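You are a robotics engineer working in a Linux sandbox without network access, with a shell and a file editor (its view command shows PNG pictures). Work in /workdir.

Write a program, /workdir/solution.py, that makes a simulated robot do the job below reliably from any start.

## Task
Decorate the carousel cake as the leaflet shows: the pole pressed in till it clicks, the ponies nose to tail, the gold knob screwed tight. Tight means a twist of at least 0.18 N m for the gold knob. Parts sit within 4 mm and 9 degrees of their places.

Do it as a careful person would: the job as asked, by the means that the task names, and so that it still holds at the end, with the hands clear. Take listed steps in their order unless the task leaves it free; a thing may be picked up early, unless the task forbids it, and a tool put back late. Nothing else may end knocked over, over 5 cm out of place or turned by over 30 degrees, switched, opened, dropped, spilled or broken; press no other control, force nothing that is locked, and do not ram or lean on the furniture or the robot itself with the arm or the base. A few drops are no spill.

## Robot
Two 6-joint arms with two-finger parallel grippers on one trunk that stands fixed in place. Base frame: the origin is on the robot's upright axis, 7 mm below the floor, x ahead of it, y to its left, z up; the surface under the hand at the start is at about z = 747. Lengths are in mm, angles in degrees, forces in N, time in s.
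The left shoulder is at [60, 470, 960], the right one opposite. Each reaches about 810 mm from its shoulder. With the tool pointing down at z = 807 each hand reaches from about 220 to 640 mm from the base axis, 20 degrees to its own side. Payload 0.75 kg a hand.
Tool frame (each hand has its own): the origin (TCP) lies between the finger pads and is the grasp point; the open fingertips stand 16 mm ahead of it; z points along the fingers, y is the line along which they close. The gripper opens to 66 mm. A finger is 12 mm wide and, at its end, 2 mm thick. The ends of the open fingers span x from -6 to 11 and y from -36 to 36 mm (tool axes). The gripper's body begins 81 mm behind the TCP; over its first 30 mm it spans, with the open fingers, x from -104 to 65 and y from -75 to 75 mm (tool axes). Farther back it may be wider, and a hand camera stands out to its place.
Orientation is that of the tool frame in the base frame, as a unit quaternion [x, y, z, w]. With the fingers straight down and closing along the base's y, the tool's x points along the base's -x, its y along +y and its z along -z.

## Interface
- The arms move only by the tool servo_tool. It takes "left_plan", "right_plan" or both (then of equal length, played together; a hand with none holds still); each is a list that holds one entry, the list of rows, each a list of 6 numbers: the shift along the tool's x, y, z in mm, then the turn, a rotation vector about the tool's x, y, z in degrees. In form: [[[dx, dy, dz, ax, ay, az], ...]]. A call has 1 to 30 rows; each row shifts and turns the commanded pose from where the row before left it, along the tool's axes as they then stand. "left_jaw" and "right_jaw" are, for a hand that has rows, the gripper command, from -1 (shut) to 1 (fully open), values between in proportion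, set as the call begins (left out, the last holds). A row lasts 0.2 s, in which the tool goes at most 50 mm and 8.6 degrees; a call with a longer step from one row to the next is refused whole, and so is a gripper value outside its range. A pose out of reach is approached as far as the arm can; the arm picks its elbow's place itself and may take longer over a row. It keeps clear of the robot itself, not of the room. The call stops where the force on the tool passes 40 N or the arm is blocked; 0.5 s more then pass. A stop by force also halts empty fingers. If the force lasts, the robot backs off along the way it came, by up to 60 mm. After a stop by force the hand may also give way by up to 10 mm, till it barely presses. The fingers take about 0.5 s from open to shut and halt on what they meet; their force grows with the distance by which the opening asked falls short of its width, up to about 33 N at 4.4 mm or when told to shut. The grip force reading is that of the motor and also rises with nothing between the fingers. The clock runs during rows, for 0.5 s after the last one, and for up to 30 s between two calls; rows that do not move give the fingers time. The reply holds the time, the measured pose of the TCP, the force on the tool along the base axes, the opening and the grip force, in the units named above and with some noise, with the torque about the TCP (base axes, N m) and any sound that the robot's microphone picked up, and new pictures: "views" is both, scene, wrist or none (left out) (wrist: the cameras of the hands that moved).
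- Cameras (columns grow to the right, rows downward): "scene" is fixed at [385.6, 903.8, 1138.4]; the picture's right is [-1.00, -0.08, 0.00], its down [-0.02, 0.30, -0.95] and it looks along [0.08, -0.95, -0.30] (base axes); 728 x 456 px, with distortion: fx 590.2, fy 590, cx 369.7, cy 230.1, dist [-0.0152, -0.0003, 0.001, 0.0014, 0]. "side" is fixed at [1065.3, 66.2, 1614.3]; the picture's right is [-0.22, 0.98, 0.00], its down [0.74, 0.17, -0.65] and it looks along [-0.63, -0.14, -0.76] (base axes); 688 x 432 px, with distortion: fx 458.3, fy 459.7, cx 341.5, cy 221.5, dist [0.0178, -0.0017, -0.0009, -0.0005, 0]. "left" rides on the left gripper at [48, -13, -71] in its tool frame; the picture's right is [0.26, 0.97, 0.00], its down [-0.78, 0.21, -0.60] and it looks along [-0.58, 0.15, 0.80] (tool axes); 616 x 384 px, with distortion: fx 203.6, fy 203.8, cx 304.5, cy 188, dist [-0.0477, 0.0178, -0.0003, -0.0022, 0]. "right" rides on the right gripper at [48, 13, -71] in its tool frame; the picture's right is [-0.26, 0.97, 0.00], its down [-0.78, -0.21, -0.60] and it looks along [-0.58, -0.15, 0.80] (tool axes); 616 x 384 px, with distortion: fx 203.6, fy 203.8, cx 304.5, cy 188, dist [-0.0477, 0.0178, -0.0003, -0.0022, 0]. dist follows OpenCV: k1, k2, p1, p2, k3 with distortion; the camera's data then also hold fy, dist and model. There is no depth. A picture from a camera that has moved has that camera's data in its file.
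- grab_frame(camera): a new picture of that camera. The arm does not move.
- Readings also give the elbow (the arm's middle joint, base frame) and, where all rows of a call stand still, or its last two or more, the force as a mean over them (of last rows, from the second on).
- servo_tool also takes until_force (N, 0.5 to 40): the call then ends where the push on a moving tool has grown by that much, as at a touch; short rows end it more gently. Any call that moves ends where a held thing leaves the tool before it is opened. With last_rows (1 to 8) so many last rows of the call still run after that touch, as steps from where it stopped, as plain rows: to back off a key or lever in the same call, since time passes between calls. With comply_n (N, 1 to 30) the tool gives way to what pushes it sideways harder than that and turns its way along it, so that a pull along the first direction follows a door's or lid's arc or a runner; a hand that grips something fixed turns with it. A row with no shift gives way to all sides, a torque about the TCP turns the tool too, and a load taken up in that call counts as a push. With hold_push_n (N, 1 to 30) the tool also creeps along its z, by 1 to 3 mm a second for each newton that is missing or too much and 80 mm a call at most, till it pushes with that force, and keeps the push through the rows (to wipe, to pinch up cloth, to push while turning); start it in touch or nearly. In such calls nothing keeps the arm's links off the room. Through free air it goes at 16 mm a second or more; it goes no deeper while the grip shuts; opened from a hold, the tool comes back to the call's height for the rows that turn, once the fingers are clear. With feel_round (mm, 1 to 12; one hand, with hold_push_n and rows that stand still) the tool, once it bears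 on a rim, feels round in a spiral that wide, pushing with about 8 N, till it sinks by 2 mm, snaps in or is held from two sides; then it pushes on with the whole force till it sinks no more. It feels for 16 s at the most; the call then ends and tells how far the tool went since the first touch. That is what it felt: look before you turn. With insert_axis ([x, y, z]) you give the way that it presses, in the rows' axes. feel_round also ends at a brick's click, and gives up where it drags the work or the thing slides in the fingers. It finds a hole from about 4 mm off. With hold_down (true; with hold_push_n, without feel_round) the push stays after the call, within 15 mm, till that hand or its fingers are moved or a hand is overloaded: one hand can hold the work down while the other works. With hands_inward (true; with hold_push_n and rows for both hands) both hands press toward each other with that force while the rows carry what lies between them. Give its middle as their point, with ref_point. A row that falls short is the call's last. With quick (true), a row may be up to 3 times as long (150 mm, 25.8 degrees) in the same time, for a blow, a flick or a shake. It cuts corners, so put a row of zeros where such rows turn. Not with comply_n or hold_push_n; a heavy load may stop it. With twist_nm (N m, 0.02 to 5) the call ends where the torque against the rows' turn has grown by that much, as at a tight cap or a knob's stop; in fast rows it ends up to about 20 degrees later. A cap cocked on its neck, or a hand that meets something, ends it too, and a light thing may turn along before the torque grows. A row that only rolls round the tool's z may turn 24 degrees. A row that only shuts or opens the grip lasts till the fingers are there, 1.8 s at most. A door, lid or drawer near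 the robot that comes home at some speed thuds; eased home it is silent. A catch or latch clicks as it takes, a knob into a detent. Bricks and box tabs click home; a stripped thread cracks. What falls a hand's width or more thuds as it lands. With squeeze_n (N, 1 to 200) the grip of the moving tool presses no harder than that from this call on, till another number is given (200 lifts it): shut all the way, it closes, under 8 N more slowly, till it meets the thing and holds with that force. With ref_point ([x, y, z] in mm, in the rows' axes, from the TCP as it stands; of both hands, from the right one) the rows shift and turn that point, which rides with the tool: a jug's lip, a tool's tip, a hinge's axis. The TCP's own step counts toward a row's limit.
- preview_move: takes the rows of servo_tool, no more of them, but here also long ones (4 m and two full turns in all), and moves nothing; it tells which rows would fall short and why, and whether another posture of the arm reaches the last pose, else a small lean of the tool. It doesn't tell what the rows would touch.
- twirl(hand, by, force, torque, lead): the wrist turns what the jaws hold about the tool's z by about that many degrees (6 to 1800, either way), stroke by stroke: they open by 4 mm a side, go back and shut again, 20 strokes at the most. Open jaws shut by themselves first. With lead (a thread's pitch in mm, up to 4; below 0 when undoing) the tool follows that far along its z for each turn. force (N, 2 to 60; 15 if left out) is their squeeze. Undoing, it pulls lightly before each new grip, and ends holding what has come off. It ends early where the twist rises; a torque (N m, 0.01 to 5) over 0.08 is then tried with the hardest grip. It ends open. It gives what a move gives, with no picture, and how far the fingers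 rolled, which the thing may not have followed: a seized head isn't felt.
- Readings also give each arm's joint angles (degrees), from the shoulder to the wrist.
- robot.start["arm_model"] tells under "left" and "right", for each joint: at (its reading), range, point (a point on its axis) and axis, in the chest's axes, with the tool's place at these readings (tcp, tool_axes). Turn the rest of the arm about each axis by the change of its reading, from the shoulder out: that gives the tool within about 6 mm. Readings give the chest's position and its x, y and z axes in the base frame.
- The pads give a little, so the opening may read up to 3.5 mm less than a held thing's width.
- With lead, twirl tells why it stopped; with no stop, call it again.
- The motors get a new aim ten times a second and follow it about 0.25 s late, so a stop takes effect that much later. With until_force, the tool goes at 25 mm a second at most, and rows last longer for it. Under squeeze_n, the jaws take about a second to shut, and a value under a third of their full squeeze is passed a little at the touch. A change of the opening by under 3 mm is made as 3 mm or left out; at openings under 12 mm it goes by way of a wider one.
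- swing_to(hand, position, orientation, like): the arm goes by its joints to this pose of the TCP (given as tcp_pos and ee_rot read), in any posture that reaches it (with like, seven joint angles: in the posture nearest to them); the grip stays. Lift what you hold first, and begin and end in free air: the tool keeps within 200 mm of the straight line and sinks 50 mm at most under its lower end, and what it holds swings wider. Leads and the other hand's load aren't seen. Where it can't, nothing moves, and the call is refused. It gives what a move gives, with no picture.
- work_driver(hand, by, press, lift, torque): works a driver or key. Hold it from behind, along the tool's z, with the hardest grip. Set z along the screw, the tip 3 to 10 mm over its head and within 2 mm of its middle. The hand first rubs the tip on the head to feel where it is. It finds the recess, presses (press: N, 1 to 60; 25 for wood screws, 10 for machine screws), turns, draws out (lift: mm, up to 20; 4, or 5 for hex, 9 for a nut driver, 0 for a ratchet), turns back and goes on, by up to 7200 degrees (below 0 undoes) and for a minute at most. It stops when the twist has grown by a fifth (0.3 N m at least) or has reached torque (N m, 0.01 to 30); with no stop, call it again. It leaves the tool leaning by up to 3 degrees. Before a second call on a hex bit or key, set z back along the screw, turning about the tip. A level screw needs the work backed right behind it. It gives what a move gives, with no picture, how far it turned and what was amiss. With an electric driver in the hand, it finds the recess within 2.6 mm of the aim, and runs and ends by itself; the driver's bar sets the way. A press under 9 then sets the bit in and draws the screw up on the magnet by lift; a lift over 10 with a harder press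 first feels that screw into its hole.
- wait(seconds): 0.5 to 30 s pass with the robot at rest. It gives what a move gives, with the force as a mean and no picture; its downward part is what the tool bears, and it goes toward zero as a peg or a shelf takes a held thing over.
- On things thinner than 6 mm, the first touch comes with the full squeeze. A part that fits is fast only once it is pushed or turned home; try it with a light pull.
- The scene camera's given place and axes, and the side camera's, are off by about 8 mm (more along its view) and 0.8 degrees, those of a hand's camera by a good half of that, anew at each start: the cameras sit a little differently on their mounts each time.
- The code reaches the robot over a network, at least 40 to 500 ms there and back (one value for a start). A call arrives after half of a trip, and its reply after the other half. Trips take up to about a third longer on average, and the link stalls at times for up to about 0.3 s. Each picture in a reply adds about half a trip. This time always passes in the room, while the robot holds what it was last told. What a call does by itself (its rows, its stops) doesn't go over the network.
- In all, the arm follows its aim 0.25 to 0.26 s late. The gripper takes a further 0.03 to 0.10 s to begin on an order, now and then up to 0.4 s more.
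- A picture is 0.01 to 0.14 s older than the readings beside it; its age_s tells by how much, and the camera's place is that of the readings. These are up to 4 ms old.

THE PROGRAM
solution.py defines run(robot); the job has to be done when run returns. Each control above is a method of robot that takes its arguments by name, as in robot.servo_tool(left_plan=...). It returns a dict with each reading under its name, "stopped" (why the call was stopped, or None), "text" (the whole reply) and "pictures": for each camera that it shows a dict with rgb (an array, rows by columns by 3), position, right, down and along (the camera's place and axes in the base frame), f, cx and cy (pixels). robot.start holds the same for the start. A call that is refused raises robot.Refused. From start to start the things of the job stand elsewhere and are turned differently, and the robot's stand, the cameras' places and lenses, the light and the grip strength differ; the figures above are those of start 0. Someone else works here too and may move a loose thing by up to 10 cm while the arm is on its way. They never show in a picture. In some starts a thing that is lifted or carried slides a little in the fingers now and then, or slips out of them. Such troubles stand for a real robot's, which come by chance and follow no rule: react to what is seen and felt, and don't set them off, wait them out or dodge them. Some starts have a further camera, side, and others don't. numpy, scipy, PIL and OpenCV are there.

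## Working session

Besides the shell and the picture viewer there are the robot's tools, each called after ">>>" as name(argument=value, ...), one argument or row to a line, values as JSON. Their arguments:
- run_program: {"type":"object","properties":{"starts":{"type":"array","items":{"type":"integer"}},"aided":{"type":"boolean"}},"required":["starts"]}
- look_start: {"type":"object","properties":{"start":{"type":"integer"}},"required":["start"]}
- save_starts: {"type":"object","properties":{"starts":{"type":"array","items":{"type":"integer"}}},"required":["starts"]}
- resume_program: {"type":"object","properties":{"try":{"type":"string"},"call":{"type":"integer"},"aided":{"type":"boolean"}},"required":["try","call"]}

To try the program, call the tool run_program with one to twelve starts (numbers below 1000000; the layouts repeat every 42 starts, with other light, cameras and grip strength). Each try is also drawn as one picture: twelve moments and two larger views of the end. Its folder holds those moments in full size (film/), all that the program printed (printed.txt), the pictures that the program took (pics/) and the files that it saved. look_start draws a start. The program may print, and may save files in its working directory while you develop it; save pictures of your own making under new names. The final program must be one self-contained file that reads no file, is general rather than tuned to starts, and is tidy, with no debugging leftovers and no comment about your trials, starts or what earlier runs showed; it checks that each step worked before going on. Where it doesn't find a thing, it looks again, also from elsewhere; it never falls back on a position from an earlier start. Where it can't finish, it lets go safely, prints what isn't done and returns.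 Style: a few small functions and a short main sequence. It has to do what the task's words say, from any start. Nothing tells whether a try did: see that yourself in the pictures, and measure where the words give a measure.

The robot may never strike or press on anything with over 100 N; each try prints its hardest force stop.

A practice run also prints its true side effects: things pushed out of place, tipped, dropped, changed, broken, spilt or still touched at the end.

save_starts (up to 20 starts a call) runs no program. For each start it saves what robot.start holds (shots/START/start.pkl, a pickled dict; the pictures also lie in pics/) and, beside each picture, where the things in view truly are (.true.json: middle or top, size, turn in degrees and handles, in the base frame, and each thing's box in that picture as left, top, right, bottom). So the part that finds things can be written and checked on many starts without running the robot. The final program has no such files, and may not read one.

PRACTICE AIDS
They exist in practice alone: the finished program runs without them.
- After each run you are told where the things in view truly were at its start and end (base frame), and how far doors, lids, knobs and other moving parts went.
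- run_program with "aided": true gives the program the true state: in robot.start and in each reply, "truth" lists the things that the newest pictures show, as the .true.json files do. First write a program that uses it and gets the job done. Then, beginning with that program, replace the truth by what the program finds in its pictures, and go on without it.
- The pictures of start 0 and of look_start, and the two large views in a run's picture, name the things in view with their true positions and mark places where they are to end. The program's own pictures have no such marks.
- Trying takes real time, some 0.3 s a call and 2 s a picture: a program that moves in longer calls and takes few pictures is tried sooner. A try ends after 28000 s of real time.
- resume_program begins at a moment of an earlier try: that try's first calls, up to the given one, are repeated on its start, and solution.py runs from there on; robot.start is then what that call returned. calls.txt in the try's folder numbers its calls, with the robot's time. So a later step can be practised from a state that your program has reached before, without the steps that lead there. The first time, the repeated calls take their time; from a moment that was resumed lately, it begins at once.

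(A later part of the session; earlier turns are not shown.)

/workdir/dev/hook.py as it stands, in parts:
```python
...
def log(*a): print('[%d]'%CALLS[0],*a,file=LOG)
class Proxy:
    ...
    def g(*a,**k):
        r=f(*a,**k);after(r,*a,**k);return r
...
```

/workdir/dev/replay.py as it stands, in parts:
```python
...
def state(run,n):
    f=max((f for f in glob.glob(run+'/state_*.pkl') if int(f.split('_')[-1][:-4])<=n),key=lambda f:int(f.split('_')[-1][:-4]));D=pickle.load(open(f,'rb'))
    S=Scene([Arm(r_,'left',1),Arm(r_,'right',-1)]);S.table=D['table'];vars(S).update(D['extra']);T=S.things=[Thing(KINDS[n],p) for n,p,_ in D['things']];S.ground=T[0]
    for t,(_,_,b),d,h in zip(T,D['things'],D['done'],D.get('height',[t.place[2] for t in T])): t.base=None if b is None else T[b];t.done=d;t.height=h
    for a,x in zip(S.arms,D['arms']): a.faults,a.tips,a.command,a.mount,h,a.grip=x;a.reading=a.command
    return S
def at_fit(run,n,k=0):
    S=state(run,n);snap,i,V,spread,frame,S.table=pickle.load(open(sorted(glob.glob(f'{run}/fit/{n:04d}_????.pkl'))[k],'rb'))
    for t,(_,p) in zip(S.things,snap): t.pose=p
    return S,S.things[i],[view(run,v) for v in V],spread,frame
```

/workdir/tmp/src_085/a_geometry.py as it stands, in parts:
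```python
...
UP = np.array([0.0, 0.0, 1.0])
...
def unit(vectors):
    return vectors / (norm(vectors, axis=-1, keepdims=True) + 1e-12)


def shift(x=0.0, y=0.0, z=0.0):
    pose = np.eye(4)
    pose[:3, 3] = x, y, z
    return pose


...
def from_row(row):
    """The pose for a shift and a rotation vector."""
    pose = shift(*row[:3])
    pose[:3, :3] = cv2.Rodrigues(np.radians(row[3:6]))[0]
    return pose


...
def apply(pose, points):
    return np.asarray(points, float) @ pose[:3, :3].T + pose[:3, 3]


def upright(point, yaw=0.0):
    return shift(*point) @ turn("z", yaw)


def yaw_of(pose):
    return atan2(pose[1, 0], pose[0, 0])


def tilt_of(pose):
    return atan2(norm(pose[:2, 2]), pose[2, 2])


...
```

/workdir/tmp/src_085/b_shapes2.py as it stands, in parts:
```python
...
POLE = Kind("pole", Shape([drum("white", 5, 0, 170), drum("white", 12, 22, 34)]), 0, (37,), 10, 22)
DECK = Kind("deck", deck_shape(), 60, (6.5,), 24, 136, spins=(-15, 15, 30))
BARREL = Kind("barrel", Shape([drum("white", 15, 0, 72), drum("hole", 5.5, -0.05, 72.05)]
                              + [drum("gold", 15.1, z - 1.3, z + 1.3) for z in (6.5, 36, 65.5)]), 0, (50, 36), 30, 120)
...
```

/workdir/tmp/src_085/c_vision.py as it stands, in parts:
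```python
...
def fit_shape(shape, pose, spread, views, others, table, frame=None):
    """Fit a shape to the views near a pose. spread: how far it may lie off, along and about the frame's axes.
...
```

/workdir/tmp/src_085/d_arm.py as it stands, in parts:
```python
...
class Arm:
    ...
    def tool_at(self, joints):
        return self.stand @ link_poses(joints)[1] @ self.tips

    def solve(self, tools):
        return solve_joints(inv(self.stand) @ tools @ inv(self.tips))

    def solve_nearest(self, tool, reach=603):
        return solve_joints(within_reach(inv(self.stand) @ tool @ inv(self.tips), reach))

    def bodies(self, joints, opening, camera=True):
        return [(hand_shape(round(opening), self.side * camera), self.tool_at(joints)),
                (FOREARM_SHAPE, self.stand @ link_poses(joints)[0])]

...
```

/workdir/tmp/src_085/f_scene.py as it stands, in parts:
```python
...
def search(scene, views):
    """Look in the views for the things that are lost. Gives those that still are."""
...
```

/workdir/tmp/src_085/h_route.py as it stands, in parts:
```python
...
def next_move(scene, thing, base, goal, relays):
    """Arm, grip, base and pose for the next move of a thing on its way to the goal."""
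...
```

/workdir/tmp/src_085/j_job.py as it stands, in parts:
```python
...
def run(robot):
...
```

```bash
cd /workdir && grep -n "PLAN barrel" runs/086_start434/log.txt | head -3; awk '/PLAN barrel/{f=1} f' runs/086_start434/log.txt | grep -v -E "locate .* 20 seen|STATE" | cut -c1-190 | head -60
```

```text
388:[556] PLAN barrel 2 cost 4.9 right lean 35 h 43 from [ 479. -409.  746.] to pole [479.  47. 863.] turn -55
420:[634] PLAN barrel 2 cost 5.3 right lean 35 h 43 from [ 480. -410.  746.] to pole [478.  48. 864.] turn -55
454:[711] PLAN barrel 2 cost 5.3 right lean 35 h 43 from [ 480. -411.  746.] to pole [479.  48. 864.] turn -55
[556] PLAN barrel 2 cost 4.9 right lean 35 h 43 from [ 479. -409.  746.] to pole [479.  47. 863.] turn -55
[559]   locate barrel 1 seen 0.75  d [-0.36  0.59 -1.83] dtilt 0.0 at [ 478.45 -408.58  744.03] tilt 0.0 yaw -0.0
[561]   settle 2.5 calls 2 err [ 2.06  0.09 -0.26]
[564]   settle 1 calls 3 err [-0.35 -0.22 -0.14]
[565]   grasp opening 27.8
[566]   glide {} err [-1.41 -0.32 -1.98] F [-1.3, 0.3, -5.2] open 27.8
[571]   settle 3 calls 3 err [ 1.2  -0.26 -1.72]
[572]   locate barrel 1 seen 0.88  d [ 0.21 -0.05  1.78] dtilt 3.0 at [480.3   46.29 995.52] tilt 3.3 yaw -55.4
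[572]   locate pole 1 seen 0.93  d [-0.76  1.25 -0.  ] dtilt 0.5 at [478.91  48.33 815.19] tilt 0.2 yaw -2.8
[577] TROUBLE the right arm is held back
[583]   settle 3 calls 3 err [2.43 1.07 0.33]
[584]   locate barrel 1 seen 0.82  d [-0.42  1.02  0.36] dtilt 0.9 at [ 480.69 -406.88  758.32] tilt 0.9 yaw -0.0
[589]   settle 0.9 calls 5 err [ 0.79 -0.15 -0.24]
[590]   glide {'push': 0.5} err [ 1.07 -0.33  0.98] F [-4.2, 0.4, 3.8] open 27.0
[592]   glide {} err [-1.06  1.39 -1.12] F [-1.3, -0.1, -5.6] open 40.0
[634] PLAN barrel 2 cost 5.3 right lean 35 h 43 from [ 480. -410.  746.] to pole [478.  48. 864.] turn -55
[636]   locate barrel 1 seen 0.74  d [-0.16  0.36 -1.48] dtilt 0.0 at [ 479.97 -409.44  744.24] tilt 0.0 yaw -0.0
[637]   settle 2.5 calls 1 err [ 1.17 -0.39  0.44]
[638]   settle 1 calls 1 err [ 0.49 -0.43 -0.46]
[639]   grasp opening 27.0
[640]   glide {} err [-1.14 -0.21 -1.79] F [3.8, -1.2, -5.2] open 27.0
[645]   settle 3 calls 3 err [ 0.6   1.09 -3.67]
[646]   locate barrel 1 seen 0.81  d [ 0.45  0.31 -0.36] dtilt 2.9 at [479.52  49.43 991.68] tilt 3.0 yaw -55.2
[646]   locate pole 1 seen 0.95  d [ 0.15  0.15 -0.  ] dtilt 0.4 at [478.69  48.65 815.19] tilt 0.2 yaw -2.6
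[651] TROUBLE the right arm is held back
[656]   settle 3 calls 2 err [-0.45  2.6  -2.4 ]
[657]   locate barrel 1 seen 0.82  d [-0.    0.14 -0.07] dtilt 0.3 at [ 479.69 -407.46  756.02] tilt 0.7 yaw 0.0
[664]   settle 0.9 calls 7 err [1.62 0.3  0.06]
[665]   glide {'push': 0.5} err [ 1.28 -0.91  1.38] F [1.0, 0.2, 3.8] open 26.7
[666]   glide {'push': 1.5} err [-0.03 -0.86  1.09] F [-4.6, 1.0, 5.6] open 26.7
[667]   glide {'push': 2.5} err [-0.41 -0.83  1.09] F [-3.9, 1.8, 4.2] open 26.7
[669]   glide {} err [-1.05  0.29 -0.92] F [-1.4, 1.3, -5.1] open 39.7
[711] PLAN barrel 2 cost 5.3 right lean 35 h 43 from [ 480. -411.  746.] to pole [479.  48. 864.] turn -55
[713]   locate barrel 1 seen 0.73  d [-0.32  0.52 -1.82] dtilt 0.0 at [ 479.83 -410.33  743.96] tilt 0.0 yaw -0.0
[714]   settle 2.5 calls 1 err [ 1.07 -0.26  0.51]
[715]   settle 1 calls 1 err [ 0.53 -0.65  0.02]
[716]   grasp opening 26.7
[717]   glide {} err [-2.61 -0.16 -3.85] F [-1.9, 0.6, -6.3] open 26.7
[723]   settle 3 calls 4 err [ 1.5   1.85 -1.78]
[724]   locate barrel 1 seen 0.88  d [-0.04 -0.23  1.84] dtilt 3.1 at [479.67  49.4  996.62] tilt 3.4 yaw -55.2
[724]   locate pole 1 seen 0.94  d [ 0.09  0.29 -0.  ] dtilt 0.3 at [478.78  48.84 815.19] tilt 0.1 yaw -2.6
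[728] TROUBLE the right arm is held back
[735]   settle 3 calls 4 err [0.95 1.8  0.32]
[736]   locate barrel 1 seen 0.80  d [ 0.04 -0.1   0.06] dtilt 0.4 at [ 482.05 -409.33  759.3 ] tilt 0.6 yaw -0.1
[739]   settle 0.9 calls 3 err [-0.5   0.28 -0.76]
[740]   glide {'push': 0.5} err [ 0.25 -0.1   0.75] F [-3.0, 0.5, 3.5] open 26.7
[742]   glide {} err [-0.76  0.3  -1.64] F [-1.6, 0.4, -4.6] open 39.7
[784] PLAN barrel 2 cost 5.3 right lean 35 h 43 from [ 481. -411.  746.] to pole [478.  48. 864.] turn -55
[786]   locate barrel 1 seen 0.75  d [-0.13  0.43 -1.87] dtilt 0.0 at [ 480.65 -410.97  743.93] tilt 0.0 yaw 0.0
[787]   settle 2.5 calls 1 err [ 0.87 -0.24 -0.57]
[788]   settle 1 calls 1 err [ 0.34 -0.84  0.63]
[789]   grasp opening 26.7
[790]   glide {} err [-2.6   0.74 -2.26] F [0.4, 0.5, -6.1] open 26.7
[794]   settle 3 calls 2 err [-0.17 -1.56  0.03]
[795]   locate barrel 1 seen 0.87  d [0.03 0.11 1.65] dtilt 3.3 at [478.29  46.44 998.82] tilt 3.1 yaw -55.2
[795]   locate pole 1 seen 0.93  d [ 0.14  0.05 -0.  ] dtilt 0.3 at [478.69  48.7  815.19] tilt 0.1 yaw -2.6
[800] TROUBLE the right arm is held back
[806]   settle 3 calls 3 err [-1.67  2.07  0.23]
[807]   locate barrel 1 seen 0.82  d [ 0.02 -0.12  0.12] dtilt 0.4 at [ 479.42 -409.34  758.21] tilt 0.3 yaw 0.2
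[808]   settle 0.9 calls 1 err [ 0.42  0.15 -0.42]
```

```bash
cd /workdir && awk '/PLAN barrel/{f=1} /DONE barrel/{f=0} f' runs/086_start429/log.txt | grep -v -E "locate .* 20 seen|STATE|push': [0-4]" | cut -c1-170 | head -50
```

```text
[477] PLAN barrel 2 cost 2.6 right lean 14 h 56 from [ 398. -322.  750.] to pole [ 435. -103.  867.] turn 45
[480]   locate barrel 1 seen 0.91  d [-3.4  -0.83 -0.12] dtilt 0.0 at [ 394.22 -323.31  749.26] tilt 0.0 yaw -0.0
[481]   settle 2.5 calls 1 err [ 1.02 -1.38  1.52]
[483]   settle 1 calls 2 err [ 0.51 -0.17 -0.45]
[484]   grasp opening 28.6
[485]   glide {} err [-0.47 -1.71 -1.74] F [-0.5, 0.0, -5.3] open 28.6
[488]   settle 3 calls 1 err [ 0.86  0.52 -4.3 ]
[489]   locate barrel 1 seen 0.93  d [ 1.08 -1.53 -0.17] dtilt 1.7 at [ 436.58 -103.76  994.69] tilt 1.9 yaw 44.8
[489]   locate pole 1 seen 0.89  d [ 0.06  0.82 -0.  ] dtilt 0.7 at [ 435.2  -102.22  818.35] tilt 0.7 yaw -8.0
[491]   settle 0.9 calls 2 err [-0.13  0.2  -1.17]
[496]   glide {'push': 5.5} err [1.99 1.66 8.24] F [5.6, 5.4, 16.3] open 28.6
[497]   glide {} err [-0.41  0.46 -0.2 ] F [-10.6, -10.6, -7.3] open 28.6
[497]   settle 3 calls 0 err [1.44 1.9  2.04]
[498]   locate barrel 1 seen 0.90  d [-1.63 -0.94  0.25] dtilt 1.7 at [ 436.18  -99.53 1002.51] tilt 1.5 yaw 44.6
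[498]   locate pole 1 seen 0.89  d [ 0.39 -0.14 -0.  ] dtilt 0.5 at [ 435.6  -102.37  818.36] tilt 1.2 yaw -8.0
[499]   settle 0.9 calls 1 err [ 0.32  0.45 -0.69]
[504]   glide {'push': 5.5} err [1.25 0.97 8.4 ] F [0.2, 0.4, 12.0] open 28.6
[505]   glide {} err [ 0.35 -0.01  0.96] F [-10.7, -9.4, -7.2] open 28.6
[506]   settle 3 calls 1 err [-0.52  1.13  0.93]
[507]   locate barrel 1 seen 0.89  d [-0.67 -0.36  0.06] dtilt 0.7 at [ 435.48 -100.16 1000.91] tilt 1.8 yaw 44.5
[507]   locate pole 1 seen 0.89  d [ 0.13  0.1  -0.  ] dtilt 0.5 at [ 435.73 -102.26  818.36] tilt 1.7 yaw -8.0
[509]   settle 0.9 calls 2 err [-0.73  0.49 -0.08]
[514]   glide {'push': 5.5} err [2.71 0.47 7.92] F [-3.4, -1.9, 9.1] open 28.4
[515]   glide {} err [ 0.08 -2.32 -0.81] F [-10.8, -9.9, -7.4] open 28.4
[516]   settle 3 calls 1 err [-0.1  -0.73 -1.14]
[517]   locate barrel 1 seen 0.89  d [-1.81 -0.91  0.27] dtilt 1.9 at [438.88 -98.26 999.56] tilt 3.5 yaw 44.5
[517]   locate pole 1 seen 0.90  d [ 0.08 -0.14  0.  ] dtilt 0.3 at [ 435.81 -102.4   818.36] tilt 2.0 yaw -8.0
[519]   settle 0.9 calls 2 err [0.06 0.6  0.53]
[524]   glide {'push': 5.5} err [2.07 1.38 7.99] F [-0.1, 0.6, 10.6] open 28.4
[525]   glide {} err [-0.39  0.53  0.43] F [-10.6, -10.6, -6.2] open 28.4
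[525] TROUBLE the barrel does not go into its place
[526]   glide {} err [-0.06  0.17  0.37] F [-10.6, -11.5, -8.0] open 28.4
[530]   settle 3 calls 2 err [0.04 1.25 0.41]
[531]   locate barrel 1 seen 0.90  d [-2.3   0.29  0.27] dtilt 2.2 at [ 395.56 -320.97  762.54] tilt 2.3 yaw 0.1
[532]   settle 0.9 calls 1 err [0.71 0.04 0.74]
[535]   glide {} err [ 0.44  0.42 -0.99] F [5.7, 2.2, -3.8] open 40.4
[577] PLAN barrel 2 cost 2.6 right lean 14 h 56 from [ 400. -321.  750.] to pole [ 434. -103.  867.] turn 45
[579]   locate barrel 1 seen 0.86  d [-2.87 -1.1  -0.46] dtilt 0.0 at [ 397.31 -321.73  749.18] tilt 0.0 yaw -0.0
[580]   settle 2.5 calls 1 err [ 0.72 -0.13  0.57]
[584]   settle 1 calls 4 err [-0.37 -0.07 -0.26]
[585]   grasp opening 28.3
[586]   glide {} err [-0.92 -0.21 -0.19] F [-0.2, -0.8, -5.5] open 28.3
[590]   settle 3 calls 2 err [ 1.49  0.11 -1.83]
[591]   locate barrel 1 seen 0.95  d [ 1.27 -0.41  0.02] dtilt 1.8 at [ 437.57 -103.06  997.34] tilt 1.8 yaw 44.3
[591]   locate pole 1 seen 0.91  d [ 0.6  0.3 -0. ] dtilt 1.0 at [ 435.03 -102.16  818.35] tilt 1.0 yaw -8.0
[594]   settle 0.9 calls 3 err [ 0.07 -0.32 -0.68]
[599]   glide {'push': 5.5} err [2.5  1.47 7.93] F [7.2, 6.1, 16.9] open 28.2
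[600]   glide {} err [-0.36  0.37  0.38] F [-11.0, -10.5, -6.8] open 28.2
[600]   settle 3 calls 0 err [1.9  1.56 2.32]
[601]   locate barrel 1 seen 0.91  d [-2.57 -1.39  0.38] dtilt 2.8 at [ 436.74  -99.59 1003.04] tilt 2.9 yaw 44.7
```

```bash
cd /workdir && ls runs/086_start434/state_5*; ls runs/086_start429/state_4*; cat dev/show.py; python dev/show.py 086_start434 view 567-572 && cp tmp/a.png tmp/b.png; python dev/show.py 086_start429 fit 489-517; awk '/PLAN barrel/{f=1} /DONE barrel/{f=0} f' runs/086_start429/log.txt | grep -v -E "locate .* 20 seen|STATE|push': [0-4]" | cut -c1-170 | tail -32
```

```text
runs/086_start434/state_519.pkl
runs/086_start434/state_556.pkl
runs/086_start429/state_410.pkl
runs/086_start429/state_44.pkl
runs/086_start429/state_440.pkl
runs/086_start429/state_477.pkl
import sys,glob,cv2,numpy as np;sys.path.insert(0,'/workdir')
from dev.plot import sheet
run,what=glob.glob(f'/workdir/runs/{sys.argv[1]}')[0],sys.argv[2];R=[[int(x) for x in a.split('-')] for a in sys.argv[3:]]
F=[f for f in sorted(glob.glob(f'{run}/{what}/*.[jp][pn]g')) if any(r[0]<=int(f.split('/')[-1][:4])<=r[-1] for r in R)];P=[]
for f in F:
    im=cv2.imread(f)
    if what=='view': cv2.putText(im,f[-8:-4],(3,14),0,.5,(0,255,255))
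    P.append(im)
print(len(P));sheet(P[:24 if what=='fit' else 9],min(len(P),6 if what=='fit' else 3),'/workdir/tmp/a.png')
2
8
[609]   glide {} err [-1.15 -1.22  1.02] F [-10.5, -10.2, -5.8] open 28.1
[609]   settle 3 calls 0 err [2.24 0.22 3.09]
[610]   locate barrel 1 seen 0.88  d [-1.42 -0.78  0.14] dtilt 1.6 at [ 437.83 -101.72 1003.89] tilt 1.5 yaw 44.5
[610]   locate pole 1 seen 0.91  d [ 0.42  0.02 -0.  ] dtilt 0.8 at [ 435.67 -102.03  818.35] tilt 1.9 yaw -8.0
[617]   settle 0.9 calls 7 err [ 0.21 -0.77 -0.37]
[622]   glide {'push': 5.5} err [3.67 2.12 7.73] F [7.0, 8.0, 16.3] open 27.8
[623]   glide {} err [0.62 0.96 0.39] F [-10.2, -10.2, -6.9] open 27.8
[623]   settle 3 calls 0 err [ 0.96 -0.24  2.13]
[624]   locate barrel 1 seen 0.88  d [-3.68 -2.5   0.41] dtilt 4.3 at [ 438.39  -98.87 1002.56] tilt 5.0 yaw 44.4
[624]   locate pole 1 seen 0.88  d [-0.34  0.41 -0.  ] dtilt 0.2 at [ 435.34 -101.62  818.36] tilt 1.8 yaw -8.0
[628]   settle 0.9 calls 4 err [ 0.19  0.13 -0.64]
[633]   glide {'push': 5.5} err [1.83 0.58 7.63] F [5.6, 3.7, 14.2] open 27.6
[634]   glide {} err [-0.87 -0.83  3.01] F [-9.2, -9.3, -5.9] open 27.6
[634] TROUBLE the barrel does not go into its place
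[635]   glide {} err [-0.58 -0.58 -1.37] F [-9.6, -10.1, -7.5] open 27.6
[639]   settle 3 calls 2 err [-0.46  1.01  0.16]
[640]   locate barrel 1 seen 0.89  d [-2.03 -0.23 -0.02] dtilt 2.1 at [ 397.81 -320.27  762.14] tilt 2.2 yaw -0.3
[642]   settle 0.9 calls 2 err [0.59 0.43 0.22]
[645]   glide {} err [ 0.59  0.21 -0.51] F [6.8, 2.6, -3.7] open 39.6
[687] PLAN barrel 2 cost 2.6 right lean 14 h 56 from [ 403. -318.  750.] to pole [ 434. -102.  867.] turn 44
[689]   locate barrel 1 seen 0.89  d [-3.   -0.88 -0.86] dtilt 0.0 at [ 399.93 -318.55  749.2 ] tilt 0.0 yaw 0.0
[690]   settle 2.5 calls 1 err [ 0.93 -0.75  0.72]
[692]   settle 1 calls 2 err [ 0.76 -0.4  -0.64]
[693]   grasp opening 27.6
[694]   glide {} err [-1.18 -0.3  -1.24] F [0.0, -0.1, -6.1] open 27.6
[697]   settle 3 calls 1 err [ 0.83  0.22 -3.73]
[698]   locate barrel 1 seen 0.88  d [ 0.29 -0.46 -0.77] dtilt 1.2 at [ 436.23 -102.81  995.09] tilt 1.0 yaw 44.2
[698]   locate pole 1 seen 0.88  d [ 0.36  0.37 -0.  ] dtilt 0.6 at [ 434.65 -101.99  818.36] tilt 0.6 yaw -8.0
[701]   settle 0.9 calls 3 err [ 0.58 -0.12  0.85]
[716]   glide {} err [ 0.44  0.7  -2.13] F [2.0, 1.8, -4.7] open 40.0
[717]   locate barrel 1 seen 0.87  d [-0.8  -0.84  1.48] dtilt 1.3 at [ 434.29 -102.5   869.84] tilt 0.7 yaw 44.5
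[717]   moved barrel [-0.12 -0.01  2.48 -0.2  -0.7  -0.  ]
```

View /workdir/tmp/b.png

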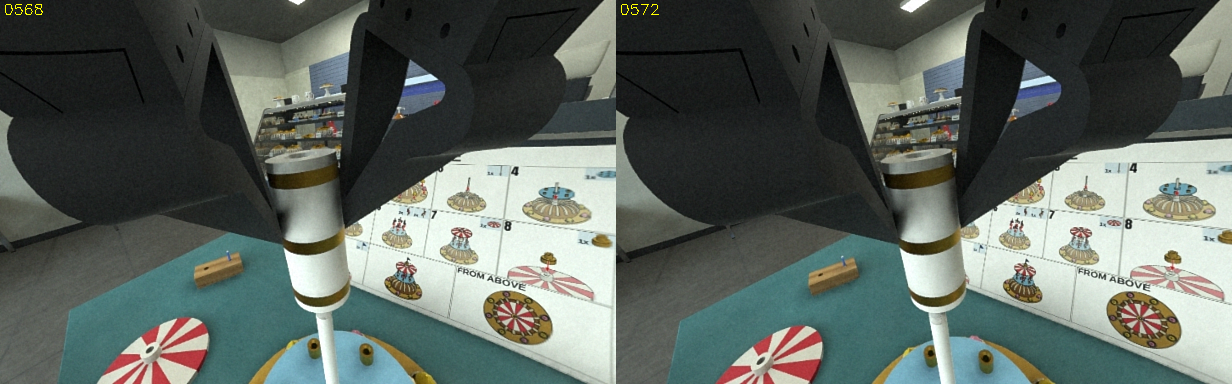

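View /workdir/tmp/a.png

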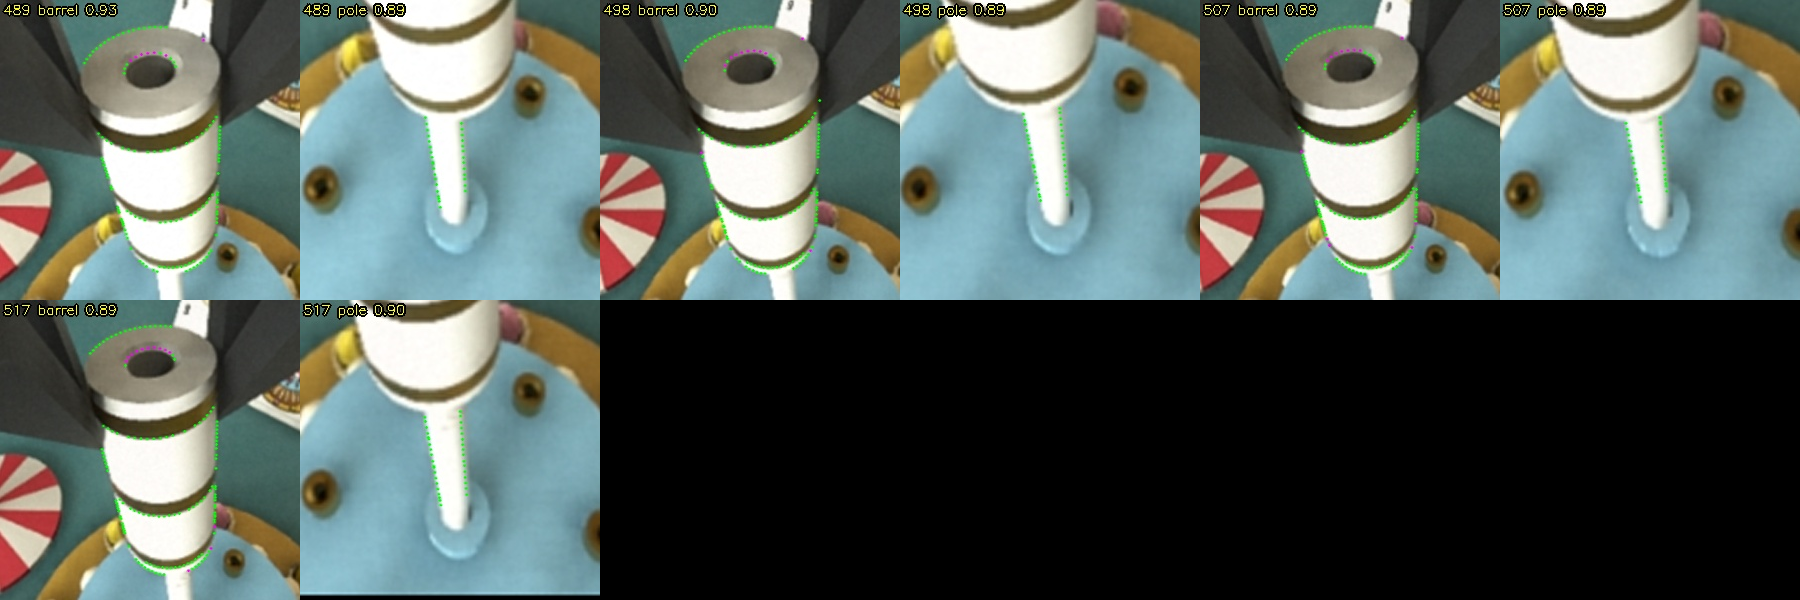

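```bash
cd /workdir && cat dev/replay.py; cat > tmp/t.py <<'E'
import sys;sys.path.insert(0,'/workdir')
from dev.replay import *
S=state('086_start434',556)
t=S[BARREL]
arm,grip,base,pose=next_move(S,t,S[POLE],S[POLE].pose@shift(z=50),())
for tilt in (-3,0,3):
    tool=pose@shift(z=124)@grip
    foot=(pose@shift(z=124))[:3,3]
    tool=from_row([*foot,*tilt*tool[:3,1]])@shift(*-foot)@tool
    print(tilt,arm.solve(tool),(arm.tool_at(arm.solve_nearest(tool))-tool)[:3,3])
E
python tmp/t.py; for r in 424 425; do echo == $r; awk '/stroke twist True/{f=1} f' runs/086_start$r/log.txt | grep -v -E "locate [^f].* 20 seen|STATE|deck yaw" | cut -c1-170 | head -32; done
```

```text
import sys,os;sys.path.insert(0,'/workdir')
from dev.lib import *
import dev.lib as L
KINDS={k.name:k for k in vars(L).values() if isinstance(k,Kind)}
def rundir(r): return glob.glob(f'/workdir/runs/{r}')[0]
def view(run,n):
    f,c,lens,pose,B,o1,o2,side=pickle.load(open(f'{run}/view/{n:04d}.pkl','rb'));rgb=np.ascontiguousarray(cv2.imread(f'{run}/view/{n:04d}.png')[::-1,::-1,::-1])
    return View(dict(rgb=rgb,f=f[0],fy=f[1],cx=c[0]+.5,cy=c[1]+.5,dist=lens),pose,zip([hand_shape(round(o1)),FOREARM_SHAPE,hand_shape(round(o2),side),FOREARM_SHAPE],B))
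src=open('/workdir/dev/hook.py').read();exec(src[src.index('def overlay'):src.index('def _locate')])
class R_: pass
r_=R_();r_.start=pickle.load(open('/workdir/shots/0/start.pkl','rb'))
def state(run,n):
    f=max((f for f in glob.glob(run+'/state_*.pkl') if int(f.split('_')[-1][:-4])<=n),key=lambda f:int(f.split('_')[-1][:-4]));D=pickle.load(open(f,'rb'))
    S=Scene([Arm(r_,'left',1),Arm(r_,'right',-1)]);S.table=D['table'];vars(S).update(D['extra']);T=S.things=[Thing(KINDS[n],p) for n,p,_ in D['things']];S.ground=T[0]
    for t,(_,_,b),d,h in zip(T,D['things'],D['done'],D.get('height',[t.place[2] for t in T])): t.base=None if b is None else T[b];t.done=d;t.height=h
    for a,x in zip(S.arms,D['arms']): a.faults,a.tips,a.command,a.mount,h,a.grip=x;a.reading=a.command
    return S
def at_fit(run,n,k=0):
    S=state(run,n);snap,i,V,spread,frame,S.table=pickle.load(open(sorted(glob.glob(f'{run}/fit/{n:04d}_????.pkl'))[k],'rb'))
    for t,(_,p) in zip(S.things,snap): t.pose=p
    return S,S.things[i],[view(run,v) for v in V],spread,frame
== 424
[879]   stroke twist True
[882]   locate flag 1 seen 0.95  d [1.04 0.77 0.33] dtilt 0.8 at [639.4  248.64 747.81] tilt 2.6 yaw -110.4
[884]   settle 2.5 calls 2 err [ 0.58 -1.2  -2.44]
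[885]   settle 1 calls 1 err [-0.5  -0.57  0.42]
[886]   grasp opening 3.6
[888]   glide {} err [ 0.46 -2.75  0.39] F [15.2, -4.7, -3.2] open 14.8
[889]   locate flag 1 seen 0.88  d [ 0.03 -1.64  0.59] dtilt 0.4 at [639.43 247.   748.07] tilt 3.0 yaw -63.6
[889] PLAN flag 2 cost 4.8 left lean 70 h 42 from [639. 247. 748.] to knob [ 441. -125.  983.] turn -31
[891]   locate flag 1 seen 0.30 FAILED d [-1.2   0.54  0.06] dtilt 0.4 at [638.22 247.54 747.55] tilt 2.7 yaw -62.2
[891] TROUBLE the flag is not where it should be
[893]   glide {} err [ 2.13 -1.04  0.6 ] F [10.4, -1.2, -7.1] open 17.6
[934] TROUBLE the pole is not where it should be
[934]   locate flag 20 seen 0.91  d [-0.03  0.59  0.49] dtilt 0.7 at [638.67 246.21 747.98] tilt 3.3 yaw -61.9
[934] PLAN flag 2 cost 4.8 left lean 70 h 42 from [639. 246. 748.] to knob [ 441. -125.  983.] turn -32
[937]   locate flag 1 seen 0.16 FAILED d [ 0.13  0.46 -0.04] dtilt 0.5 at [638.8  246.67 747.44] tilt 3.3 yaw -62.3
[937] TROUBLE the flag is not where it should be
[939]   glide {} err [ 1.43 -2.96 -1.88] F [11.7, 0.2, -6.6] open 16.6
[980] TROUBLE the pole is not where it should be
[980]   locate flag 20 seen 0.92  d [-0.27 -0.24  0.52] dtilt 0.5 at [638.46 245.89 748.01] tilt 3.5 yaw -61.1
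[980] PLAN flag 2 cost 4.7 left lean 70 h 42 from [638. 246. 748.] to knob [ 441. -125.  982.] turn -33
[983]   locate flag 1 seen 0.39  d [11.09  9.61 -0.04] dtilt 1.7 at [649.55 255.5  747.45] tilt 3.7 yaw -56.5
[985]   settle 2.5 calls 2 err [-0.77 -1.56 -2.42]
[986]   settle 1 calls 1 err [ 0.39 -0.06 -0.78]
[987] TROUBLE the fingers missed the flag
[989]   glide {} err [ 1.77 -0.14 -0.34] F [11.1, -2.0, -7.6] open 15.1
[1031] TROUBLE the pole is not where it should be
[1031]   locate flag 20 seen 0.85  d [-7.05 -7.1  -0.74] dtilt 4.4 at [642.51 248.42 746.74] tilt 5.2 yaw -63.9
[1031] PLAN flag 2 cost 5.0 left lean 70 h 42 from [643. 248. 747.] to knob [ 441. -125.  982.] turn -30
[1034]   locate flag 1 seen 0.13 FAILED d [6.03 4.3  0.01] dtilt 1.9 at [648.54 252.72 747.5 ] tilt 4.7 yaw -58.6
[1034] TROUBLE the flag is not where it should be
[1036]   glide {} err [ 0.38 -2.45 -1.46] F [11.0, -1.4, -6.9] open 16.9
[1077] TROUBLE the pole is not where it should be
== 425
[954]   stroke twist True
[954] PLAN flag 2 cost 4.2 left lean 70 h 42 from [497. 319. 747.] to knob [ 446. -108.  981.] turn -28
[957]   locate flag 1 seen 0.62  d [2.74 1.66 0.13] dtilt 0.0 at [500.07 320.65 747.25] tilt 4.3 yaw -72.7
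[960]   settle 2.5 calls 3 err [ 0.55 -1.64  0.11]
[962]   settle 1 calls 2 err [ 0.25 -0.04  0.19]
[963]   grasp opening 3.6
[964]   glide {} err [ 2.68  0.37 -0.2 ] F [7.3, -0.3, -6.8] open 3.6
[968]   settle 3 calls 2 err [ 1.69  0.51 -3.55]
[969]   locate flag 1 seen 0.35  d [ 0.87  0.07 -0.11] dtilt 0.5 at [ 447.91 -107.96 1003.35] tilt 0.8 yaw -97.3
[969]   locate knob 1 seen 0.89  d [0.63 0.14 0.02] dtilt 1.6 at [ 446.18 -108.16  967.92] tilt 1.6 yaw -7.6
[974]   settle 0.9 calls 5 err [0.58 0.05 0.23]
[975]   glide {'push': 0.5} err [1.11 0.36 6.97] F [-3.0, 2.5, 3.4] open 3.6
[976]   glide {'push': 1.5} err [ 0.78  2.14 -3.18] F [3.3, -2.2, 4.2] open 3.6
[977]   glide {'push': 0.5} err [0.82 0.89 1.78] F [1.6, -1.1, 4.2] open 3.6
[978]   glide {'push': 1.5} err [0.48 0.99 1.9 ] F [-11.3, 10.7, 2.6] open 3.6
[979]   glide {'push': 2.5} err [0.93 0.92 1.68] F [5.2, -4.6, 7.7] open 3.6
[980]   glide {'push': 4} err [0.57 1.12 1.86] F [-6.9, 7.6, 5.8] open 3.6
[981]   glide {'push': 5.5} err [0.67 1.08 1.75] F [4.1, -3.0, 10.7] open 3.6
[982]   locate flag 1 seen 0.34  d [-4.46  0.32  0.02] dtilt 1.1 at [ 442.5  -106.41  983.2 ] tilt 1.3 yaw -98.0
[982]   locate knob 1 seen 0.74  d [-0.21  0.04 -0.05] dtilt 0.6 at [ 445.97 -108.12  967.85] tilt 1.3 yaw -7.6
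[984]   glide {} err [1.23 0.76 3.46] F [15.5, -13.7, -0.3] open 14.7
[985]   locate flag 1 seen 0.15 FAILED d [ 0.32  0.22 -0.17] dtilt 1.9 at [ 446.54 -107.74  981.24] tilt 1.1 yaw -100.4
[985] TROUBLE the flag is not where it should be
[1026] TROUBLE the pole is not where it should be
[1026]   locate flag 20 seen 0.90  d [-1.28 -0.29  0.04] dtilt 6.0 at [ 444.54 -108.12  981.44] tilt 5.6 yaw -97.8
[1026] DONE flag [ 0.45 -1.23 -0.68 -0.83  5.9  -0.12]
[1068] TROUBLE the pole is not where it should be
[1068]   locate flag 20 seen 0.94  d [0.53 1.18 0.65] dtilt 1.8 at [ 444.97 -107.06  982.05] tilt 7.6 yaw -97.3
[1069] END 2594s cpu 319 mem 217Traceback (most recent call last):
  File "/workdir/tmp/t.py", line 3, in <module>
    S=state('086_start434',556)
  File "/workdir/dev/replay.py", line 13, in state
    f=max((f for f in glob.glob(run+'/state_*.pkl') if int(f.split('_')[-1][:-4])<=n),key=lambda f:int(f.split('_')[-1][:-4]));D=pickle.load(open(f,'rb'))
ValueError: max() iterable argument is empty
```

```bash
cd /workdir && sed -i "s/state('086_start434'/state(rundir('086_start434')/" tmp/t.py && python tmp/t.py; head -20 dev/lib.py; python dev/show.py 086_start424 fit 889-891 937 983 1034 && cp tmp/a.png tmp/b.png; python dev/show.py 086_start425 fit 957 969 982 ; cp tmp/a.png tmp/c.png; python -c "
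import cv2,numpy as np
a=np.hstack([cv2.imread('runs/086_start424/view/0891.png'),cv2.imread('runs/086_start425/view/0969.png'),np.zeros((384,268,3),np.uint8)])
cv2.imwrite('tmp/a.png',np.vstack([a]+[cv2.imread(f'tmp/{k}.png') for k in 'bc']))"; grep -h "PLAN flag" runs/0[678]*/log.txt | awk '{print $7,$9}' | sort | uniq -c
```

```text
-3 [51.38 39.34 42.25 -1.56 60.2   1.91] [0. 0. 0.]
0 [51.35 44.7  31.13 -1.36 68.95  1.67] [-0. -0.  0.]
3 [51.32   nan   nan   nan   nan   nan] [-4.63 -5.78 -0.01]
import glob,pickle,sys,time
exec(compile(''.join(open(f).read() for f in sorted(glob.glob('/workdir/src/*.py'))),'/workdir/tmp/all.py','exec'))
open('/workdir/tmp/all.py','w').write(''.join(open(f).read() for f in sorted(glob.glob('/workdir/src/*.py'))))
np.set_printoptions(precision=2,suppress=True,linewidth=170)
from dev.plot import sheet,panel
def overlay(view,bodies,table,size=400,others=[],centre=None,half=None,label=''):
    O=[(Outline(view,s,p,others+[b for b in bodies if b[1] is not p],table),p) for s,p in bodies];O=[(o,p) for o,p in O if len(o.points)]
    px=np.concatenate([o.pixels(p) for o,p in O]) if O else np.array([[100,0],[500,384.]])
    c=(px.min(0)+px.max(0))/2 if centre is None else view.project(np.array(centre,float));half=half or np.ptp(px,axis=0).max()/2+8;s=size/2/half
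    im=cv2.warpAffine(view.rgb[...,::-1],np.array([[-s,0,size/2+s*c[0]],[0,-s,size/2+s*c[1]]]),(size,size),flags=cv2.INTER_CUBIC)
    for o,p in O:
        off,cl,_=o.measure(p,2)
        for a,ok in zip(o.pixels(p),(cl>.15)&(abs(off)<1.3)): cv2.circle(im,tuple(((size/2-s*(a-c))*4).round().astype(int)),4,(0,255,0) if ok else (255,0,255),-1,cv2.LINE_AA,2)
    cv2.putText(im,label,(3,14),0,.45,(0,0,0),3);cv2.putText(im,label,(3,14),0,.45,(0,255,255));return im
5
5
      3 left 21
      5 left 28
     10 left 35
      8 left 42
      4 left 49
      8 left 56
      8 left 63
     17 left 70
      1 right 0
      2 right 14
      1 right 21
      1 right 28
      2 right 35
      1 right 56
```

View /workdir/tmp/a.png

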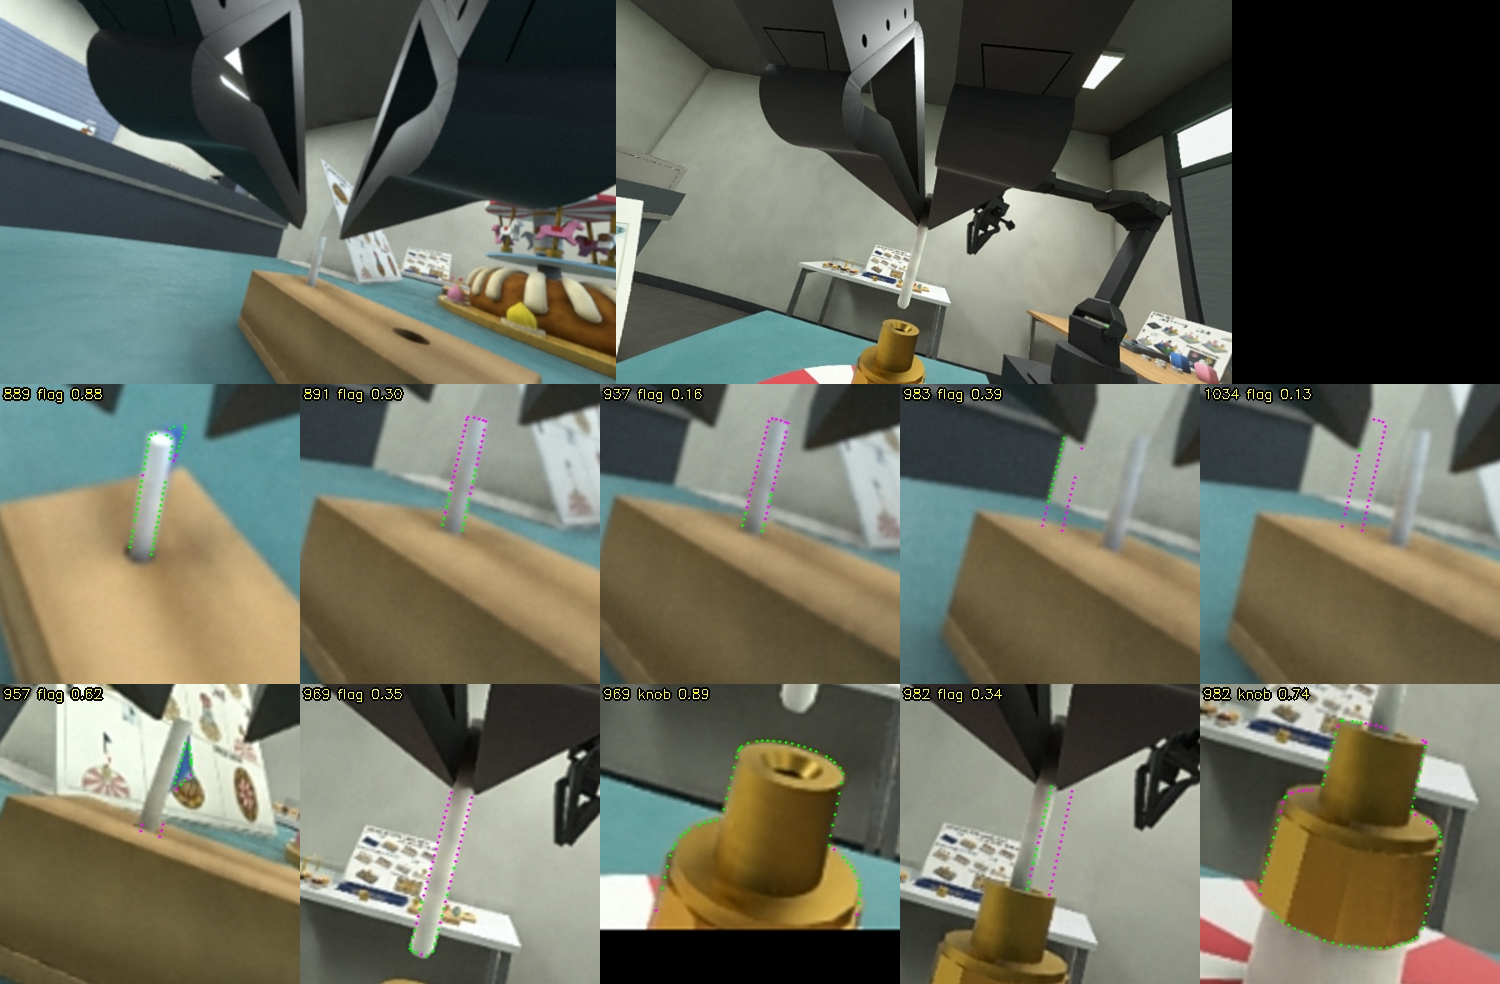

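```bash
cd /workdir && cat > tmp/t.py <<'E'
import sys,re;sys.path.insert(0,'/workdir')
from dev.replay import *
from collections import defaultdict
D=defaultdict(list)
for f in sorted(glob.glob('/workdir/runs/0[678]*/log.txt')):
    L=open(f).read().split('\n')
    for i,l in enumerate(L):
        m=re.search(r'PLAN (flag|pole).* lean (\d+)',l)
        if m:
            n=re.search(r'locate '+m[1]+r' 1 seen ([\d.]+)',L[i+1])
            if n: D[m[1],int(m[2])].append(float(n[1]))
for k in sorted(D): print(k,len(D[k]),np.sort(D[k])[:12])
for f in sorted(glob.glob('/workdir/runs/0[78]*/log.txt')):
    L=open(f).read().split('\n');run=f[:-8]
    for i,l in enumerate(L):
        if 'locate barrel 1' in l and 'locate pole 1' in L[i+1]:
            n=int(l[1:l.index(']')]);g=[]
            for x in L[i+2:i+9]:
                m=re.search(r"push': ([\d.]+)} err \[(.*?)\]",x)
                if m:
                    if g and float(m[1])<=g[-1][0]: break
                    g.append((float(m[1]),np.array(m[2].split(),float)))
            if not g: break
            try:
                S,t,V,sp,fr=at_fit(run,n,1)
            except Exception as e: break
            p0=t.pose;cam=V[0].pose[:3,3];u=unit((p0[:3,3]-cam)*[1,1,0]);w=np.cross(UP,u);tip=lambda p:(apply(p,[0,0,170])-apply(p0,[0,0,170]))@np.c_[u,w]
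            O=S.bodies(t)
            A=fit_shape(POLE.shape,p0,sp,V,O,S.table)[0]
            d=S[DECK];C,sc=fit_shape(DECK.shape,upright(d.place,yaw_of(d.pose)),[2,2,.7,.3,.3,4],V,S.bodies(d),S.table);C=C@shift(z=-34)
            print(run[-12:],'tilt0 %.1f'%tilt_of(p0),'A',tip(A),'deck',tip(upright(C[:3,3])),'%.2f'%sc,'push',g[-1][0],'gap %.1f'%g[-1][1][2],'went',tip(A)+g[-1][1]@np.c_[u,w])
            break
E
python tmp/t.py
```

```text
('flag', 0) 1 [0.64]
('flag', 14) 2 [0.55 0.59]
('flag', 21) 4 [0.67 0.72 0.79 0.85]
('flag', 28) 6 [0.65 0.69 0.72 0.75 0.81 0.83]
('flag', 35) 4 [0.66 0.71 0.83 0.87]
('flag', 42) 4 [0.7  0.75 0.91 0.93]
('flag', 49) 4 [0.71 0.82 0.89 0.91]
('flag', 56) 5 [0.79 0.86 0.87 0.88 0.89]
('flag', 63) 6 [0.87 0.88 0.89 0.9  0.9  0.96]
('flag', 70) 12 [0.13 0.16 0.17 0.17 0.17 0.22 0.26 0.29 0.3  0.39 0.62 0.65]
('pole', 28) 8 [0.61 0.66 0.66 0.74 0.8  0.83 0.85 0.92]
('pole', 49) 23 [0.59 0.7  0.72 0.72 0.72 0.73 0.76 0.77 0.78 0.78 0.79 0.79]
('pole', 56) 2 [0.7  0.83]
073_start154 tilt0 0.4 A [1.18 0.4 ] deck [-0.33 -1.43] 0.97 push 5.5 gap 7.1 went [4.08 1.12]
073_start170 tilt0 0.5 A [-0.37  0.29] deck [-1.39 -0.54] 0.94 push 1.5 gap -1.6 went [-1.23 -0.24]
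073_start171 tilt0 0.1 A [-0.56  0.68] deck [-0.81  0.26] 0.88 push 0.5 gap 0.4 went [0.52 0.44]
073_start174 tilt0 0.2 A [-1.16  0.13] deck [ 0.79 -0.13] 0.97 push 0.5 gap -0.5 went [-0.78  0.73]
073_start180 tilt0 0.2 A [-3.11 -1.21] deck [-1.03 -0.68] 0.94 push 0.5 gap -1.9 went [-2.03 -1.53]
073_start181 tilt0 0.3 A [-0.58 -1.83] deck [ 0.29 -1.13] 0.96 push 1.5 gap -0.3 went [ 1.35 -1.97]
073_start184 tilt0 0.5 A [-2.61 -0.26] deck [-1.53 -0.03] 0.93 push 0.5 gap -1.2 went [-3.11 -0.75]
/079_start31 tilt0 0.4 A [0.15 1.13] deck [-0.7  -0.08] 0.96 push 0.5 gap -7.9 went [0.06 0.78]
/079_start34 tilt0 0.6 A [0.19 0.85] deck [1.24 0.27] 0.88 push 0.5 gap 0.4 went [-0.23  1.76]
084_start211 tilt0 0.4 A [-0.62  0.59] deck [-0.39  0.56] 0.95 push 1.5 gap 0.2 went [ 0.28 -0.16]
084_start213 tilt0 0.2 A [-3.42 -0.2 ] deck [-0.3  -0.08] 0.00 push 0.5 gap 0.8 went [-2.26  0.09]
084_start215 tilt0 0.5 A [-1.92 -1.55] deck [-0.7  -0.51] 0.93 push 0.5 gap -1.4 went [-1.57 -1.34]
/084_start78 tilt0 0.2 A [-1.95 -2.88] deck [-1.14 -1.15] 0.00 push 1.5 gap -1.1 went [-2.6  -3.42]
/084_start81 tilt0 0.3 A [-4.68 -2.24] deck [-1.48  0.55] 0.00 push 4.0 gap -1.3 went [-4.68 -2.17]
086_start420 tilt0 0.2 A [ 0.19 -1.19] deck [-0.98 -2.51] 0.95 push 0.5 gap -0.4 went [ 0.18 -1.8 ]
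086_start422 tilt0 0.5 A [-0.92 -1.51] deck [-1.24 -1.06] 0.91 push 0.5 gap -0.7 went [-0.64 -1.56]
086_start423 tilt0 0.2 A [-0.61 -1.12] deck [-0.53 -0.61] 0.94 push 1.5 gap -0.4 went [-1.19 -1.66]
086_start424 tilt0 0.4 A [-2.42 -0.12] deck [-0.48 -0.47] 0.92 push 0.5 gap 0.8 went [-2.46 -1.12]
086_start425 tilt0 0.4 A [-0.47 -0.68] deck [-0.72  0.44] 0.94 push 0.5 gap -2.1 went [-1.24 -0.29]
086_start426 tilt0 0.1 A [-0.68 -0.48] deck [-0.29 -0.26] 0.96 push 0.5 gap -1.2 went [-1.41 -0.31]
086_start428 tilt0 0.3 A [0.46 0.46] deck [ 1.45 -0.16] 0.95 push 0.5 gap 0.9 went [1.28 0.85]
086_start429 tilt0 0.2 A [2.57 0.84] deck [ 1.11 -0.81] 0.95 push 5.5 gap 8.2 went [5.16 1.07]
086_start430 tilt0 0.1 A [1.39 1.62] deck [-0.38  2.62] 0.93 push 0.5 gap -0.2 went [1.11 1.83]
086_start432 tilt0 0.3 A [-1.23  0.31] deck [-0.46  0.24] 0.96 push 2.5 gap 1.0 went [-0.26  0.3 ]
086_start433 tilt0 0.2 A [-2.25 -0.51] deck [-0.88  0.18] 0.95 push 0.5 gap -2.0 went [-2.03 -1.  ]
086_start434 tilt0 0.4 A [1.71 0.76] deck [2.16 0.16] 0.92 push 0.5 gap 1.0 went [ 2.29 -0.2 ]
```

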